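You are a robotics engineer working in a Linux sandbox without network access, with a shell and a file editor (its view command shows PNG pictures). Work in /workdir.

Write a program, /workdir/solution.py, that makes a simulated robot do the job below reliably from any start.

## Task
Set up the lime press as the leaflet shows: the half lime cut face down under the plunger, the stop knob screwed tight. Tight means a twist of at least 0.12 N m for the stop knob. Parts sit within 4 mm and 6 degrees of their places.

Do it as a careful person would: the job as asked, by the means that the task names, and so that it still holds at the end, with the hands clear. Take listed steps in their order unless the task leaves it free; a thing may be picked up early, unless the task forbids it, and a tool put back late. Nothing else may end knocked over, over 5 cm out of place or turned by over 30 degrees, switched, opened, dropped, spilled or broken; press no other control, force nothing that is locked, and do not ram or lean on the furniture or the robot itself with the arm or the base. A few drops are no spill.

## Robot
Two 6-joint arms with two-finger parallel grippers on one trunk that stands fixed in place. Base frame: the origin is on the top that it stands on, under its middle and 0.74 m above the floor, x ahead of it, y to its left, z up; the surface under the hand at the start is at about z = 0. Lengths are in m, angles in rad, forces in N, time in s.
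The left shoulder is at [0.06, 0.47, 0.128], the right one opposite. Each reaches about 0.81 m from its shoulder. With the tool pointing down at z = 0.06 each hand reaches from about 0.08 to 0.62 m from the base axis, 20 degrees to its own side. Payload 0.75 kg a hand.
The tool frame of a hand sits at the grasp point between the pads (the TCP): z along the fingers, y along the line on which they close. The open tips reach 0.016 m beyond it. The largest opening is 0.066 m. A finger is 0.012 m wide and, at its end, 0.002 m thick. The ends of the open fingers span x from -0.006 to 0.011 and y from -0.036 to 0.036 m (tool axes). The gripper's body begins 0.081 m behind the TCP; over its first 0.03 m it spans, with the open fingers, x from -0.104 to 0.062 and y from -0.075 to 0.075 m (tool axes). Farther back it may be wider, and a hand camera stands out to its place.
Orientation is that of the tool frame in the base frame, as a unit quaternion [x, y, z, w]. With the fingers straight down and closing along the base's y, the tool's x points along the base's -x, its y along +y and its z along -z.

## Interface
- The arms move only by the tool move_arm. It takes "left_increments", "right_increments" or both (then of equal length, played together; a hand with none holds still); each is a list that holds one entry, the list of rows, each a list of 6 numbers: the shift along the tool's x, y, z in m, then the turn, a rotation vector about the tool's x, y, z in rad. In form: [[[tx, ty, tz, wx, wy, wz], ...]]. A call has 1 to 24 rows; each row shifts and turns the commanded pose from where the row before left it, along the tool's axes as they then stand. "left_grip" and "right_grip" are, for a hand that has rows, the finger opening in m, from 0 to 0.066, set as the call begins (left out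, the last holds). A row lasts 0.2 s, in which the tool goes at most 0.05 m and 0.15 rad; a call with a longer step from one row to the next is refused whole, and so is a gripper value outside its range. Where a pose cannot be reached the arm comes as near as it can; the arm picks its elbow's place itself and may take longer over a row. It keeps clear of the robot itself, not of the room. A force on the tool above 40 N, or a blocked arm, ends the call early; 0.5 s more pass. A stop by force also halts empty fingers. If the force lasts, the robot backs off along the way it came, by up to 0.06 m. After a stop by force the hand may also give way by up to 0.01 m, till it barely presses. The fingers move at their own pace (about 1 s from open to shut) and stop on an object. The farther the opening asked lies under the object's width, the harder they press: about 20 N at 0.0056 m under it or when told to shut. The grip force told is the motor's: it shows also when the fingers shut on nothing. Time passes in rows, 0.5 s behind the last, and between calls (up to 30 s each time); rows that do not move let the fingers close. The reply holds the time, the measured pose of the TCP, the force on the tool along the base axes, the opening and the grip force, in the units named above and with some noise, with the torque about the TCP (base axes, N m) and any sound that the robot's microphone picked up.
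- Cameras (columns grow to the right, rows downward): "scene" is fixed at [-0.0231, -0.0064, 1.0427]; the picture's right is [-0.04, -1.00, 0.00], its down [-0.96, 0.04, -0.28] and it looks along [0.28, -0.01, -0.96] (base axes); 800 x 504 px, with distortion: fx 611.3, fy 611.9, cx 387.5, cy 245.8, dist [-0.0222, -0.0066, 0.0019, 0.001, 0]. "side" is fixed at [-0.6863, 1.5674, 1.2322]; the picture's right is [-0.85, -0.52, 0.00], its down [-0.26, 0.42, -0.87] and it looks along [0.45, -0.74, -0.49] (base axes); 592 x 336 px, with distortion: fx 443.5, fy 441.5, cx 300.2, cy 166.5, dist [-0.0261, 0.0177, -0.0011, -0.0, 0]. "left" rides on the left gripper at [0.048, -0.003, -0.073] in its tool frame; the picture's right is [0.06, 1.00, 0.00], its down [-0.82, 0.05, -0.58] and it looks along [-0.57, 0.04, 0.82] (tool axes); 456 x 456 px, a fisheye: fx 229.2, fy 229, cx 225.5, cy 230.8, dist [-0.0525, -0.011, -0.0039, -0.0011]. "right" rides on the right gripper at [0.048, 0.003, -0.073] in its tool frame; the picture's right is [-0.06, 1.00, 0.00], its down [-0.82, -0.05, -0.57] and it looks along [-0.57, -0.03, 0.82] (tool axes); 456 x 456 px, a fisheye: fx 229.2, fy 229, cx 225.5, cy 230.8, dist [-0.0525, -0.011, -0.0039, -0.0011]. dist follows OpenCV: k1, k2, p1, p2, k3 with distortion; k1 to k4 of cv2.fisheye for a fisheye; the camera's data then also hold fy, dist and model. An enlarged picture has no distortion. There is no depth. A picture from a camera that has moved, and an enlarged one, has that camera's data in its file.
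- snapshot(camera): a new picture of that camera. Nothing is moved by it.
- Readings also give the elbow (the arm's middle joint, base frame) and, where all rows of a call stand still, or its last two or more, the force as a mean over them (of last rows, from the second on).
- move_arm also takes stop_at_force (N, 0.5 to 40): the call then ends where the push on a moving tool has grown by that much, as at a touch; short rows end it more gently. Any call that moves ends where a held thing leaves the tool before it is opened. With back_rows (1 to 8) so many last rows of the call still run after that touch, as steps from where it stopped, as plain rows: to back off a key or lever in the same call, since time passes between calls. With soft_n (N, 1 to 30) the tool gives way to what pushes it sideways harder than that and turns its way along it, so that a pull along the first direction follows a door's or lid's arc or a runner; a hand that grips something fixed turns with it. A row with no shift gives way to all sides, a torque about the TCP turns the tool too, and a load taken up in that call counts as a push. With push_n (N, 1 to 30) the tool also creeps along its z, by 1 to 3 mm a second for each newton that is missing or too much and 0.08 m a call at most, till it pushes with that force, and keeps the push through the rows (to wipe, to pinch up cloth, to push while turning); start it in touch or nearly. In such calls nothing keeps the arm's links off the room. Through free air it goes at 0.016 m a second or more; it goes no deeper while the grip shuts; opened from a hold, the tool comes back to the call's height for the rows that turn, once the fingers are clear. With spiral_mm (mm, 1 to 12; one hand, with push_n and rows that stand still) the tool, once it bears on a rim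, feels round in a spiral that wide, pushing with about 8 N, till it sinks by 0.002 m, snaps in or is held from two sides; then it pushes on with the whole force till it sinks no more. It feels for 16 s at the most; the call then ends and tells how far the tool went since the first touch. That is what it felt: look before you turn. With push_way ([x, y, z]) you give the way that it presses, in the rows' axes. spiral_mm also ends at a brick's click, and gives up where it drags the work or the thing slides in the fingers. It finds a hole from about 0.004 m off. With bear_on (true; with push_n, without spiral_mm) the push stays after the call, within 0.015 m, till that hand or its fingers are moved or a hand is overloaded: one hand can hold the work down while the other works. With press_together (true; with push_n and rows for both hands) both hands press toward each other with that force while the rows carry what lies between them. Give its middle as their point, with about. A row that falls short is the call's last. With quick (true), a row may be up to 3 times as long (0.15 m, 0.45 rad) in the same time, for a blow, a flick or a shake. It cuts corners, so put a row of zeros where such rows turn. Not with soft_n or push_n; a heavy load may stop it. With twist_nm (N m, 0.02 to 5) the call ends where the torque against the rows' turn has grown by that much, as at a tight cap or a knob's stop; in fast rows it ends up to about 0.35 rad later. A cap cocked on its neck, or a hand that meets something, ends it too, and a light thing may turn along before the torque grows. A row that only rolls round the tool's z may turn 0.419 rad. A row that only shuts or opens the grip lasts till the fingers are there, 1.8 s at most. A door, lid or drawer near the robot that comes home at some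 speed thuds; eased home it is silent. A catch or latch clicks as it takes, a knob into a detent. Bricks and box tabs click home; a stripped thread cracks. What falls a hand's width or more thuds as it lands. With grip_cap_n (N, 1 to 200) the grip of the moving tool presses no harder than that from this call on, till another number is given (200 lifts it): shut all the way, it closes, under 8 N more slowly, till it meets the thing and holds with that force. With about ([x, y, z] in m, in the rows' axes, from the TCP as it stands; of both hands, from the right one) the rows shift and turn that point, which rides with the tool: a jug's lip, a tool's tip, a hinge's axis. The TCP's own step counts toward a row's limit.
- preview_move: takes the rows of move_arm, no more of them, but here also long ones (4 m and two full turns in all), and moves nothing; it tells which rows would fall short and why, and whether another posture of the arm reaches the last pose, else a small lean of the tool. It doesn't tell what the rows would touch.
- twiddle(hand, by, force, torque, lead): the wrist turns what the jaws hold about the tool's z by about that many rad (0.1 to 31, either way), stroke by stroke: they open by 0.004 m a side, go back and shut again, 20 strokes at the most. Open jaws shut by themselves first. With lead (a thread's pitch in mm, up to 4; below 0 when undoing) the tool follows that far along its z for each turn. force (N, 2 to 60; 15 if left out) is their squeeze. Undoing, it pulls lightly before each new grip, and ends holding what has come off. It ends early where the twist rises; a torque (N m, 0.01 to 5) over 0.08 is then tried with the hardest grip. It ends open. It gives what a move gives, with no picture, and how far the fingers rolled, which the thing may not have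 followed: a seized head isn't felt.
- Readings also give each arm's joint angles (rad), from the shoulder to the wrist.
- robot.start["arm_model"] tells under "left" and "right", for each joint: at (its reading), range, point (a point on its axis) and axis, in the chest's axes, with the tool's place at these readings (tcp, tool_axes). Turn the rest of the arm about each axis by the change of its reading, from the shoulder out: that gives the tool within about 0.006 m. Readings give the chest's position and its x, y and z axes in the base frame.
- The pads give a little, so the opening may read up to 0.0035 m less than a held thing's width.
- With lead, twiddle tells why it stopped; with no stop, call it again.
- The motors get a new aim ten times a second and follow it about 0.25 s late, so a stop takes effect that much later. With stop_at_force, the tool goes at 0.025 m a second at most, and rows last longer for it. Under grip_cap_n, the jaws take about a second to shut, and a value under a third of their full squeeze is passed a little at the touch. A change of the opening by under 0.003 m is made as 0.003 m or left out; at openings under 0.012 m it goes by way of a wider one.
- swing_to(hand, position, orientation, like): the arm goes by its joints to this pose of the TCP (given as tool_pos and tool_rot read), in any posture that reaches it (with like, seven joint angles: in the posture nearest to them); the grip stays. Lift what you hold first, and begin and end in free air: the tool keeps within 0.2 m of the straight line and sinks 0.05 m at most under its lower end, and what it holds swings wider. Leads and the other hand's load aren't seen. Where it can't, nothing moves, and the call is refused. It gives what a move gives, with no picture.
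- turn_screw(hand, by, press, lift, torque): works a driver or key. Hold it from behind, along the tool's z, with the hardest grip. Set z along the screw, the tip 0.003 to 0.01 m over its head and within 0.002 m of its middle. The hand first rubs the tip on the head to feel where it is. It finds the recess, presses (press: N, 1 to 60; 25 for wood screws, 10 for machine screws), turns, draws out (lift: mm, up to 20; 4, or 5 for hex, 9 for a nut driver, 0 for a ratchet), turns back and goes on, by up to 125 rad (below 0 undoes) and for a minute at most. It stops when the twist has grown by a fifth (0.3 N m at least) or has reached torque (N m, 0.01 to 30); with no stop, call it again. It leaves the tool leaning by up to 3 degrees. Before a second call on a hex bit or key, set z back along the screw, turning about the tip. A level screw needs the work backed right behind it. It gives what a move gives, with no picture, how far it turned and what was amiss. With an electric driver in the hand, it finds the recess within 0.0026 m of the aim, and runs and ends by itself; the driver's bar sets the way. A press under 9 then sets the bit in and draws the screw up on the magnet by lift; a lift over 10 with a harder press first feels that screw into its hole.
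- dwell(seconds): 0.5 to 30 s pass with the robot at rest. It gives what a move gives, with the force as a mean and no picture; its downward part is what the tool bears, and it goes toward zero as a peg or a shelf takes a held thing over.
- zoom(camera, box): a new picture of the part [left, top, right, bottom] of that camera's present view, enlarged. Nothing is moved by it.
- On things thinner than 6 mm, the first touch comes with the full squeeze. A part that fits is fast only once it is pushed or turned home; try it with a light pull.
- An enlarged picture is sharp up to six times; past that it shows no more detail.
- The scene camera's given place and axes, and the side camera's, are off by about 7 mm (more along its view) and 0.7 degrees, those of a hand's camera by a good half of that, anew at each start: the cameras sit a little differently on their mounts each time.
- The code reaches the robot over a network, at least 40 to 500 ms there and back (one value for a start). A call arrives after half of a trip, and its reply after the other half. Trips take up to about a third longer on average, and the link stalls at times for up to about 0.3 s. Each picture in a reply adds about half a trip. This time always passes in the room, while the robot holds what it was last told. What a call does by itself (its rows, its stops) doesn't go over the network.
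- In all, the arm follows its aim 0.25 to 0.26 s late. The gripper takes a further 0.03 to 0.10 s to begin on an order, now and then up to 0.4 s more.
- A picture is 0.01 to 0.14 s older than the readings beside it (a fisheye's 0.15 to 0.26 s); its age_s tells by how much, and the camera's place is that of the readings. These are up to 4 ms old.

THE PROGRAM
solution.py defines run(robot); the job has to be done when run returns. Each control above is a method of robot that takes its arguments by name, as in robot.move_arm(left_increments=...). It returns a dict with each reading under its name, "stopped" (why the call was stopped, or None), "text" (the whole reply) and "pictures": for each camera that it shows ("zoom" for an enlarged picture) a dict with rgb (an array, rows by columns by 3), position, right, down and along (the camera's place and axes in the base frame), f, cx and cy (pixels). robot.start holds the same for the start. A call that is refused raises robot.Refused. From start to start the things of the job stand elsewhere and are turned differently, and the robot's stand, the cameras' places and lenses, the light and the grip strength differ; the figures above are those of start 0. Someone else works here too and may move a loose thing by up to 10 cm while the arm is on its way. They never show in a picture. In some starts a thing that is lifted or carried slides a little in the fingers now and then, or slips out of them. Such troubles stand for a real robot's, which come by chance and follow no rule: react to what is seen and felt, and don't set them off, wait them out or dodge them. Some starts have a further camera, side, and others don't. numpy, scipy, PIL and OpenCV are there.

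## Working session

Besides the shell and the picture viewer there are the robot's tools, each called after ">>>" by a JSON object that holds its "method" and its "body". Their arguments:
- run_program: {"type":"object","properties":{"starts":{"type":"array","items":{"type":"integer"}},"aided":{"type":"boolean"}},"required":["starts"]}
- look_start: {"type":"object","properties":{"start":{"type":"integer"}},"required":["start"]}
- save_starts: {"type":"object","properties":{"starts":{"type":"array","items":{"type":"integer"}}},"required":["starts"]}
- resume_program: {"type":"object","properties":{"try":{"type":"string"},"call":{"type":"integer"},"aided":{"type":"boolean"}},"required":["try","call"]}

Start 0 reads:
time: 0.0
left_tool_pos: [0.3434, 0.0784, 0.2212]
left_tool_rot: [0.003, 1.0, 0.006, -0.005]
left_force: [-0.3, -0.2, -0.6]
left_ft_torque: [-0.01, -0.01, -0.02]
left_gripper_width: 0.066
left_gripper_force: 0.0
left_joint angles: [0.944, 0.482, 0.0, 0.906, 0.002, 1.772, 0.939]
left_elbow: [0.1723, 0.3151, 0.3658]
right_tool_pos: [0.3216, -0.2661, 0.2615]
right_tool_rot: [-0.002, 1.0, -0.003, -0.006]
right_force: [0.7, 0.2, 0.3]
right_ft_torque: [0.02, -0.06, 0.03]
right_gripper_width: 0.066
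right_gripper_force: 0.1
right_joint angles: [0.661, -0.079, 0.0, 1.552, 0.003, 1.682, 0.658]
right_elbow: [0.088, -0.448, 0.4319]
chest position: [0.0001, 0.0001, 0.128]
chest axes: [[1.0, 0.0004, 0.0], [-0.0004, 1.0, 0.0], [0.0, 0.0, 1.0]]
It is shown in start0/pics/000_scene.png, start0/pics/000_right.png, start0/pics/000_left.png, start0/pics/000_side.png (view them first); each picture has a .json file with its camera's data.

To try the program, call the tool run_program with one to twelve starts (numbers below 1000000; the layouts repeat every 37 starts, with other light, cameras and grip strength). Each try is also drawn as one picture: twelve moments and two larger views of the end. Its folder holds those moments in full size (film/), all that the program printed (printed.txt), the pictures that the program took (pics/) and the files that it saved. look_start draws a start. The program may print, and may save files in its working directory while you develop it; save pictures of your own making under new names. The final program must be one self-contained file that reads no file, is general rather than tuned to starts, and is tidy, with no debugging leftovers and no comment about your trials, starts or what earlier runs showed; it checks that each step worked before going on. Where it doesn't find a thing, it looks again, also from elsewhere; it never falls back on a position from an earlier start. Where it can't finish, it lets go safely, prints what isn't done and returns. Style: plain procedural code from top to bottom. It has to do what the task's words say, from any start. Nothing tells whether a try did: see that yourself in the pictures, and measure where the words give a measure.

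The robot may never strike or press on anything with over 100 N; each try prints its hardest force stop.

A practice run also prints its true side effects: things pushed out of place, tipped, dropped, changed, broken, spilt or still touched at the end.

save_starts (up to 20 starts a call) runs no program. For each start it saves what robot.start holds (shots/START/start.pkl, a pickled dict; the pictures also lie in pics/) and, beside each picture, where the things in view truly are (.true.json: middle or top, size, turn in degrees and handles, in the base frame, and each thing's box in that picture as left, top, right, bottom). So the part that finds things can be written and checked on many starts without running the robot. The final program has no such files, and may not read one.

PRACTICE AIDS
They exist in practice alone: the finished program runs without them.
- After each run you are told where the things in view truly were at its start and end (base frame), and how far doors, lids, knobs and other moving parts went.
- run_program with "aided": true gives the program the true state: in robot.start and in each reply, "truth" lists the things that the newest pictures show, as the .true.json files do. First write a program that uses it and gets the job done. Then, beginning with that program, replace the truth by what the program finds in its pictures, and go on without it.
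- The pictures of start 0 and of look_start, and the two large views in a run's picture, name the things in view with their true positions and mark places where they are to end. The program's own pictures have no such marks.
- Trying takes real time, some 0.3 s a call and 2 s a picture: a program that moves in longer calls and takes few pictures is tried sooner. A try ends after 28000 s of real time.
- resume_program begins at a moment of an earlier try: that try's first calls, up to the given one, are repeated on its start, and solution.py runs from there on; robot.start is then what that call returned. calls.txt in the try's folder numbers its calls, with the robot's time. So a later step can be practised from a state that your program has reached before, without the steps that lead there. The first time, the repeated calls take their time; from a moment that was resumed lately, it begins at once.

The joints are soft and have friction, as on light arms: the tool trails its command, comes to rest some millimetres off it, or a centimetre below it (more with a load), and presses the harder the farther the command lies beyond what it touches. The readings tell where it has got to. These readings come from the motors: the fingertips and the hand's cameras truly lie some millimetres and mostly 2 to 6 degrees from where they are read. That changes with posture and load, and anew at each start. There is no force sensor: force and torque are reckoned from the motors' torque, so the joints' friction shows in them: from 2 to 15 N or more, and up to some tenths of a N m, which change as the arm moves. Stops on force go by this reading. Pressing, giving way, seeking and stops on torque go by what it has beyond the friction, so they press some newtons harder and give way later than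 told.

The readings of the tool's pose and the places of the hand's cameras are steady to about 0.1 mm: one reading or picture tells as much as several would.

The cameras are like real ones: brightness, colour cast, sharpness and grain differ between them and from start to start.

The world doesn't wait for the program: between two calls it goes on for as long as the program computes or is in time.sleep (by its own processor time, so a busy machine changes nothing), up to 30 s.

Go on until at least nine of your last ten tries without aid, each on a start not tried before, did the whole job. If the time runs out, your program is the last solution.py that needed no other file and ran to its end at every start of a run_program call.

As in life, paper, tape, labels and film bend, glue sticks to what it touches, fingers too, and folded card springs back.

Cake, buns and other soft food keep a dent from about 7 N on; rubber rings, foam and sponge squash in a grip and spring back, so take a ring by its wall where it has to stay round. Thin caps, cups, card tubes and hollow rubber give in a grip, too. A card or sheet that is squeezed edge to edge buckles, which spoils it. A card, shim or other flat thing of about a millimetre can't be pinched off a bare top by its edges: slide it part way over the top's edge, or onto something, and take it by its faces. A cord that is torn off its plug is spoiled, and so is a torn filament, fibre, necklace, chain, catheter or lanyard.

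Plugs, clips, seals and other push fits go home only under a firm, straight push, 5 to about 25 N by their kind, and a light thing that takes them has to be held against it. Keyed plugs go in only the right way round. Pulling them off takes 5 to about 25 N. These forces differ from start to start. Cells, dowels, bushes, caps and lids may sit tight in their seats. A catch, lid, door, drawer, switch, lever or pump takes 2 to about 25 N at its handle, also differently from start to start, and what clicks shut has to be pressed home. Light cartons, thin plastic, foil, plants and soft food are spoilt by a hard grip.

```bash
cd /workdir; ls -laR . | head -60; cat start0/pics/*.json; nproc; free -g; python3 -c "import cv2, scipy, numpy; print(cv2.__version__, scipy.__version__, numpy.__version__)"; pip list 2>/dev/null
```

```text
.:
total 16
drwxr-xr-x  4 agent agent 4096 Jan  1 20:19 .
drwxr-xr-x 22 root  root  4096 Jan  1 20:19 ..
drwxr-xr-x  2 agent agent 4096 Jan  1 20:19 pics
drwxr-xr-x  3 agent agent 4096 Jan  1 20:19 start0

./pics:
total 8
drwxr-xr-x 2 agent agent 4096 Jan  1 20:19 .
drwxr-xr-x 4 agent agent 4096 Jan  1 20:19 ..

./start0:
total 12
drwxr-xr-x 3 agent agent 4096 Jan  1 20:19 .
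drwxr-xr-x 4 agent agent 4096 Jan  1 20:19 ..
drwxr-xr-x 2 agent agent 4096 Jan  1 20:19 pics

./start0/pics:
total 1372
drwxr-xr-x 2 agent agent   4096 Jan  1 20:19 .
drwxr-xr-x 3 agent agent   4096 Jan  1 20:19 ..
-rw-r--r-- 1 agent agent    275 Jan  1  1970 000_left.json
-rw-r--r-- 1 agent agent 291227 Jan  1  1970 000_left.png
-rw-r--r-- 1 agent agent    277 Jan  1  1970 000_right.json
-rw-r--r-- 1 agent agent 296413 Jan  1  1970 000_right.png
-rw-r--r-- 1 agent agent    277 Jan  1  1970 000_scene.json
-rw-r--r-- 1 agent agent 505976 Jan  1  1970 000_scene.png
-rw-r--r-- 1 agent agent    276 Jan  1  1970 000_side.json
-rw-r--r-- 1 agent agent 276259 Jan  1  1970 000_side.png
{"position": [0.2965, 0.0762, 0.2942], "right": [-0.0544, 0.9984, 0.0133], "down": [0.8229, 0.0373, 0.567], "along": [0.5656, 0.0418, -0.8237], "f": 229.2, "cx": 225.5, "cy": 230.8, "fy": 229.0, "dist": [-0.0525, -0.011, -0.0039, -0.0011], "model": "fisheye", "age_s": 0.223}{"position": [0.2755, -0.2623, 0.3348], "right": [0.0571, 0.9984, -0.0072], "down": [0.8239, -0.043, 0.5651], "along": [0.5639, -0.0383, -0.825], "f": 229.2, "cx": 225.5, "cy": 230.8, "fy": 229.0, "dist": [-0.0525, -0.011, -0.0039, -0.0011], "model": "fisheye", "age_s": 0.219}{"position": [-0.0231, -0.0064, 1.0427], "right": [-0.0413, -0.9991, 0.0], "down": [-0.958, 0.0396, -0.284], "along": [0.2838, -0.0117, -0.9588], "f": 611.3, "cx": 387.5, "cy": 245.8, "fy": 611.9, "dist": [-0.0222, -0.0066, 0.0019, 0.001, 0], "model": "radial", "age_s": 0.125}{"position": [-0.6863, 1.5674, 1.2322], "right": [-0.8529, -0.5221, 0.0], "down": [-0.258, 0.4214, -0.8694], "along": [0.4539, -0.7415, -0.4941], "f": 443.5, "cx": 300.2, "cy": 166.5, "fy": 441.5, "dist": [-0.0261, 0.0177, -0.0011, -0.0, 0], "model": "radial", "age_s": 0.114}2
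               total        used        free      shared  buff/cache   available
Mem:               3           0           3           0           0           3
Swap:              0           0           0
4.12.0 1.16.1 2.3.5
```

View /workdir/start0/pics/000_scene.png

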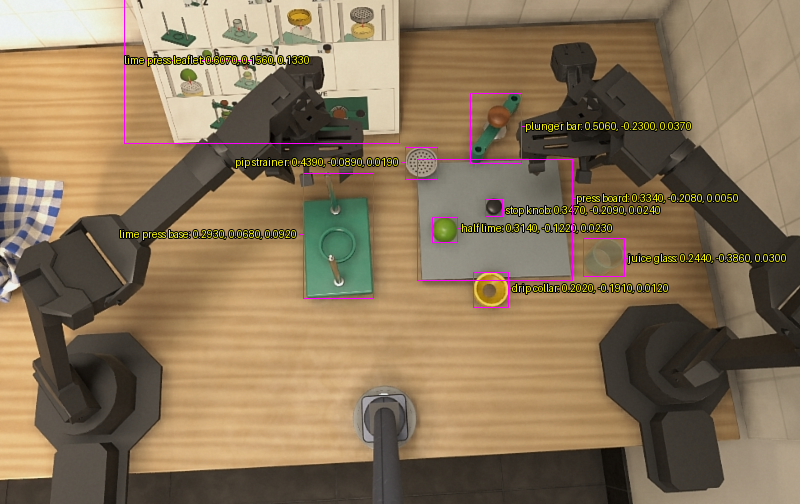

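View /workdir/start0/pics/000_right.png

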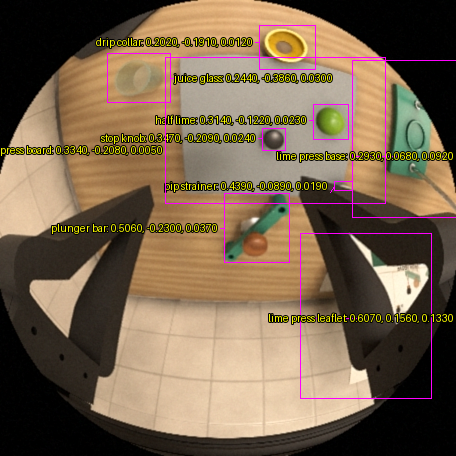

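View /workdir/start0/pics/000_left.png

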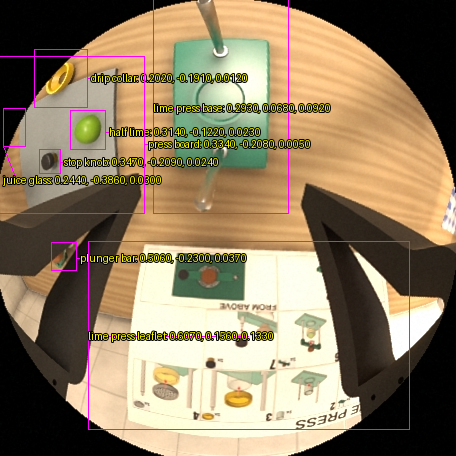

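View /workdir/start0/pics/000_side.png

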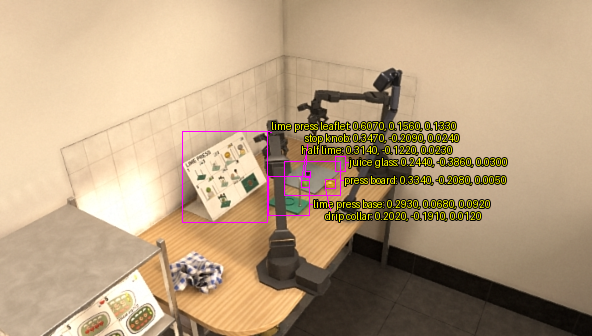

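>>> {"method": "save_starts", "body": {"starts": [0,1,2,3,4,5,6,7,8,9,10,11,12,13,14,15,16,17,18,19]}}

```text
shots/0: start.pkl, pics/000_scene.true.json, pics/000_right.true.json, pics/000_left.true.json, pics/000_side.true.json
shots/1: start.pkl, pics/000_scene.true.json, pics/000_right.true.json, pics/000_left.true.json, pics/000_side.true.json
shots/2: start.pkl, pics/000_scene.true.json, pics/000_right.true.json, pics/000_left.true.json, pics/000_side.true.json
shots/3: start.pkl, pics/000_scene.true.json, pics/000_right.true.json, pics/000_left.true.json, pics/000_side.true.json
shots/4: start.pkl, pics/000_scene.true.json, pics/000_right.true.json, pics/000_left.true.json, pics/000_side.true.json
shots/5: start.pkl, pics/000_scene.true.json, pics/000_right.true.json, pics/000_left.true.json, pics/000_side.true.json
shots/6: start.pkl, pics/000_scene.true.json, pics/000_right.true.json, pics/000_left.true.json, pics/000_side.true.json
shots/7: start.pkl, pics/000_scene.true.json, pics/000_right.true.json, pics/000_left.true.json, pics/000_side.true.json
shots/8: start.pkl, pics/000_scene.true.json, pics/000_right.true.json, pics/000_left.true.json, pics/000_side.true.json
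shots/9: start.pkl, pics/000_scene.true.json, pics/000_right.true.json, pics/000_left.true.json, pics/000_side.true.json
shots/10: start.pkl, pics/000_scene.true.json, pics/000_right.true.json, pics/000_left.true.json, pics/000_side.true.json
shots/11: start.pkl, pics/000_scene.true.json, pics/000_right.true.json, pics/000_left.true.json, pics/000_side.true.json
shots/12: start.pkl, pics/000_scene.true.json, pics/000_right.true.json, pics/000_left.true.json, pics/000_side.true.json
shots/13: start.pkl, pics/000_scene.true.json, pics/000_right.true.json, pics/000_left.true.json, pics/000_side.true.json
shots/14: start.pkl, pics/000_scene.true.json, pics/000_right.true.json, pics/000_left.true.json, pics/000_side.true.json
shots/15: start.pkl, pics/000_scene.true.json, pics/000_right.true.json, pics/000_left.true.json, pics/000_side.true.json
shots/16: start.pkl, pics/000_scene.true.json, pics/000_right.true.json, pics/000_left.true.json, pics/000_side.true.json
shots/17: start.pkl, pics/000_scene.true.json, pics/000_right.true.json, pics/000_left.true.json, pics/000_side.true.json
shots/18: start.pkl, pics/000_scene.true.json, pics/000_right.true.json, pics/000_left.true.json, pics/000_side.true.json
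shots/19: start.pkl, pics/000_scene.true.json, pics/000_right.true.json, pics/000_left.true.json, pics/000_side.true.json
```

```bash
cd /workdir; ls -R shots | head -40; cat shots/0/pics/000_scene.true.json
```

```text
shots:
0
1
10
11
12
13
14
15
16
17
18
19
2
3
4
5
6
7
8
9

shots/0:
pics
start.pkl

shots/0/pics:
000_left.json
000_left.png
000_left.true.json
000_right.json
000_right.png
000_right.true.json
000_scene.json
000_scene.png
000_scene.true.json
000_side.json
000_side.png
000_side.true.json

{"time_s": 0.0, "things": [{"name": "lime press base", "centre": [0.293, 0.068, 0.092], "size": [0.175, 0.115, 0.183], "yaw": -179.0, "tilt": 0, "foot_top_z": [0.0, 0.183], "box": [303, 173, 373, 298]}, {"name": "juice glass", "centre": [0.244, -0.386, 0.03], "size": [0.052, 0.052, 0.06], "yaw": 170.0, "tilt": 0, "foot_top_z": [0.0, 0.06], "box": [583, 238, 624, 276]}, {"name": "drip collar", "centre": [0.202, -0.191, 0.012], "size": [0.058, 0.058, 0.022], "yaw": 78.0, "tilt": 4, "foot_top_z": [-0.001, 0.026], "box": [473, 272, 508, 307]}, {"name": "pip strainer", "centre": [0.439, -0.089, 0.019], "size": [0.058, 0.058, 0.018], "yaw": 27.0, "tilt": 0, "foot_top_z": [0.01, 0.028], "box": [405, 147, 437, 179]}, {"name": "half lime", "centre": [0.314, -0.122, 0.023], "size": [0.045, 0.045, 0.025], "yaw": 68.0, "tilt": 0, "foot_top_z": [0.01, 0.035], "box": [432, 217, 457, 242]}, {"name": "plunger bar", "centre": [0.506, -0.23, 0.037], "size": [0.154, 0.044, 0.064], "yaw": -37.0, "tilt": 5, "foot_top_z": [-0.001, 0.075], "box": [470, 93, 521, 163]}, {"name": "stop knob", "centre": [0.347, -0.209, 0.024], "size": [0.028, 0.028, 0.028], "yaw": 38.0, "tilt": 0, "foot_top_z": [0.01, 0.038], "box": [485, 199, 502, 216]}, {"name": "press board", "centre": [0.334, -0.208, 0.005], "size":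 [0.26, 0.22, 0.01], "yaw": -91.0, "tilt": 0, "foot_top_z": [0.0, 0.01], "box": [417, 159, 572, 280]}, {"name": "lime press leaflet", "centre": [0.607, 0.156, 0.133], "size": [0.42, 0.193, 0.265], "yaw": -90.0, "tilt": 0, "foot_top_z": [0.0, 0.265], "box": [124, -19, 399, 143]}]}
```

>>> {"method": "save_starts", "body": {"starts": [20,21,22,23,24,25,26,27,28,29,30,31,32,33,34,35,36]}}

```text
shots/20: start.pkl, pics/000_scene.true.json, pics/000_right.true.json, pics/000_left.true.json, pics/000_side.true.json
shots/21: start.pkl, pics/000_scene.true.json, pics/000_right.true.json, pics/000_left.true.json, pics/000_side.true.json
shots/22: start.pkl, pics/000_scene.true.json, pics/000_right.true.json, pics/000_left.true.json, pics/000_side.true.json
shots/23: start.pkl, pics/000_scene.true.json, pics/000_right.true.json, pics/000_left.true.json, pics/000_side.true.json
shots/24: start.pkl, pics/000_scene.true.json, pics/000_right.true.json, pics/000_left.true.json, pics/000_side.true.json
shots/25: start.pkl, pics/000_scene.true.json, pics/000_right.true.json, pics/000_left.true.json, pics/000_side.true.json
shots/26: start.pkl, pics/000_scene.true.json, pics/000_right.true.json, pics/000_left.true.json, pics/000_side.true.json
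shots/27: start.pkl, pics/000_scene.true.json, pics/000_right.true.json, pics/000_left.true.json, pics/000_side.true.json
shots/28: start.pkl, pics/000_scene.true.json, pics/000_right.true.json, pics/000_left.true.json, pics/000_side.true.json
shots/29: start.pkl, pics/000_scene.true.json, pics/000_right.true.json, pics/000_left.true.json, pics/000_side.true.json
shots/30: start.pkl, pics/000_scene.true.json, pics/000_right.true.json, pics/000_left.true.json, pics/000_side.true.json
shots/31: start.pkl, pics/000_scene.true.json, pics/000_right.true.json, pics/000_left.true.json, pics/000_side.true.json
shots/32: start.pkl, pics/000_scene.true.json, pics/000_right.true.json, pics/000_left.true.json, pics/000_side.true.json
shots/33: start.pkl, pics/000_scene.true.json, pics/000_right.true.json, pics/000_left.true.json, pics/000_side.true.json
shots/34: start.pkl, pics/000_scene.true.json, pics/000_right.true.json, pics/000_left.true.json, pics/000_side.true.json
shots/35: start.pkl, pics/000_scene.true.json, pics/000_right.true.json, pics/000_left.true.json, pics/000_side.true.json
shots/36: start.pkl, pics/000_scene.true.json, pics/000_right.true.json, pics/000_left.true.json, pics/000_side.true.json
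```

```bash
cd /workdir; python3 -c "
import pickle, numpy as np
s=pickle.load(open('shots/0/start.pkl','rb'))
for k,v in s.items():
    if k=='pictures':
        for c,p in v.items(): print(c,{a:(b.shape if a=='rgb' else b) for a,b in p.items()})
    else: print(k,':',v)
"
python3 - <<'E'
import cv2, numpy as np
ims=[cv2.imread(f'/workdir/shots/{i}/pics/000_scene.png') for i in range(20)]
print([im.shape for im in ims])
for k in range(0,12,6):
    rows=[np.hstack([cv2.resize(im,(800,504)) for im in ims[k+2*r:k+2*r+2]]) for r in range(3)]
    cv2.imwrite(f'/workdir/pics/m{k}.png',np.vstack(rows))
E
```

```text
stopped : None
text : time: 0.0
left_tool_pos: [0.3434, 0.0784, 0.2212]
left_tool_rot: [0.003, 1.0, 0.006, -0.005]
left_force: [-0.3, -0.2, -0.6]
left_ft_torque: [-0.01, -0.01, -0.02]
left_gripper_width: 0.066
left_gripper_force: 0.0
left_joint angles: [0.944, 0.482, 0.0, 0.906, 0.002, 1.772, 0.939]
left_elbow: [0.1723, 0.3151, 0.3658]
right_tool_pos: [0.3216, -0.2661, 0.2615]
right_tool_rot: [-0.002, 1.0, -0.003, -0.006]
right_force: [0.7, 0.2, 0.3]
right_ft_torque: [0.02, -0.06, 0.03]
right_gripper_width: 0.066
right_gripper_force: 0.1
right_joint angles: [0.661, -0.079, 0.0, 1.552, 0.003, 1.682, 0.658]
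right_elbow: [0.088, -0.448, 0.4319]
chest position: [0.0001, 0.0001, 0.128]
chest axes: [[1.0, 0.0004, 0.0], [-0.0004, 1.0, 0.0], [0.0, 0.0, 1.0]]
time : 0.0
left_tool_pos : [0.3434, 0.0784, 0.2212]
left_tool_rot : [0.003, 1.0, 0.006, -0.005]
left_force : [-0.3, -0.2, -0.6]
left_ft_torque : [-0.01, -0.01, -0.02]
left_gripper_width : 0.066
left_gripper_force : 0.0
left_joint angles : [0.944, 0.482, 0.0, 0.906, 0.002, 1.772, 0.939]
left_elbow : [0.1723, 0.3151, 0.3658]
right_tool_pos : [0.3216, -0.2661, 0.2615]
right_tool_rot : [-0.002, 1.0, -0.003, -0.006]
right_force : [0.7, 0.2, 0.3]
right_ft_torque : [0.02, -0.06, 0.03]
right_gripper_width : 0.066
right_gripper_force : 0.1
right_joint angles : [0.661, -0.079, 0.0, 1.552, 0.003, 1.682, 0.658]
right_elbow : [0.088, -0.448, 0.4319]
chest position : [0.0001, 0.0001, 0.128]
chest axes : [[1.0, 0.0004, 0.0], [-0.0004, 1.0, 0.0], [0.0, 0.0, 1.0]]
scene {'position': array([-0.0231, -0.0064,  1.0427]), 'right': array([-0.0413, -0.9991,  0.    ]), 'down': array([-0.958 ,  0.0396, -0.284 ]), 'along': array([ 0.2838, -0.0117, -0.9588]), 'f': 611.3, 'cx': 387.5, 'cy': 245.8, 'fy': 611.9, 'dist': array([-0.0222, -0.0066,  0.0019,  0.001 ,  0.    ]), 'model': 'radial', 'age_s': 0.125, 'rgb': (504, 800, 3)}
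right {'position': array([ 0.2755, -0.2623,  0.3348]), 'right': array([ 0.0571,  0.9984, -0.0072]), 'down': array([ 0.8239, -0.043 ,  0.5651]), 'along': array([ 0.5639, -0.0383, -0.825 ]), 'f': 229.2, 'cx': 225.5, 'cy': 230.8, 'fy': 229.0, 'dist': array([-0.0525, -0.011 , -0.0039, -0.0011]), 'model': 'fisheye', 'age_s': 0.219, 'rgb': (456, 456, 3)}
left {'position': array([0.2965, 0.0762, 0.2942]), 'right': array([-0.0544,  0.9984,  0.0133]), 'down': array([0.8229, 0.0373, 0.567 ]), 'along': array([ 0.5656,  0.0418, -0.8237]), 'f': 229.2, 'cx': 225.5, 'cy': 230.8, 'fy': 229.0, 'dist': array([-0.0525, -0.011 , -0.0039, -0.0011]), 'model': 'fisheye', 'age_s': 0.223, 'rgb': (456, 456, 3)}
side {'position': array([-0.6863,  1.5674,  1.2322]), 'right': array([-0.8529, -0.5221,  0.    ]), 'down': array([-0.258 ,  0.4214, -0.8694]), 'along': array([ 0.4539, -0.7415, -0.4941]), 'f': 443.5, 'cx': 300.2, 'cy': 166.5, 'fy': 441.5, 'dist': array([-0.0261,  0.0177, -0.0011, -0.    ,  0.    ]), 'model': 'radial', 'age_s': 0.114, 'rgb': (336, 592, 3)}
arm_model : {'left': {'at': [0.94405, 0.48189, 0.0, 0.90565, 0.0014, 1.77081, 0.93829], 'range': [[-3.05433, 3.05433], [-1.81514, 1.22173], [0.0, 0.0], [0.03491, 3.10669], [-3.05433, 3.05433], [-1.8326, 2.19911], [-3.05433, 3.05433]], 'point': [[0.06, 0.47, -0.048], [0.06, 0.47, 0.0], [0.06, 0.47, 0.0], [0.1725, 0.3147, 0.2383], [0.2879, 0.1554, 0.2747], [0.3455, 0.0758, 0.2929], [0.3444, 0.0771, 0.1882]], 'axis': [[0.0, 0.0, -1.0], [0.8099, 0.5866, 0.0], [0.0, 0.0, 0.0], [0.8099, 0.5866, 0.0], [-0.5768, 0.7963, -0.1822], [0.81, 0.5864, -0.0013], [0.0109, -0.0129, 0.9999]], 'slides': [False, False, False, False, False, False, False], 'tcp': [0.3434, 0.0783, 0.0932], 'tool_axes': [[-0.9999, 0.005, 0.0102], [0.0052, 0.9999, 0.0128], [-0.0101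, 0.0129, -0.9999]]}, 'right': {'at': [0.66113, -0.07854, 0.0, 1.55107, 0.00297, 1.68337, 0.65764], 'range': [[-3.05433, 3.05433], [-1.81514, 1.22173], [0.0, 0.0], [0.03491, 3.10669], [-3.05433, 3.05433], [-1.8326, 2.19911], [-3.05433, 3.05433]], 'point': [[0.06, -0.47, -0.048], [0.06, -0.47, 0.0], [0.06, -0.47, 0.0], [0.0883, -0.448, 0.3038], [0.2454, -0.3258, 0.3234], [0.3239, -0.2647, 0.3332], [0.3226, -0.2654, 0.2285]], 'axis': [[0.0, 0.0, 1.0], [-0.614, 0.7893, 0.0], [0.0, 0.0, 0.0], [-0.614, 0.7893, 0.0], [0.7855, 0.611, 0.0982], [-0.6142, 0.7892, 0.003], [-0.013, -0.0063, -0.9999]], 'slides': [False, False, False, False, False, False, False], 'tcp': [0.3214, -0.266, 0.1335], 'tool_axes': [[-0.9999, -0.0029, 0.0122], [-0.003, 1.0, -0.0063], [-0.0122, -0.0063, -0.9999]]}}
[(504, 800, 3), (504, 800, 3), (504, 800, 3), (504, 800, 3), (504, 800, 3), (504, 800, 3), (504, 800, 3), (504, 800, 3), (504, 800, 3), (504, 800, 3), (504, 800, 3), (504, 800, 3), (504, 800, 3), (504, 800, 3), (504, 800, 3), (504, 800, 3), (504, 800, 3), (504, 800, 3), (504, 800, 3), (504, 800, 3)]
```

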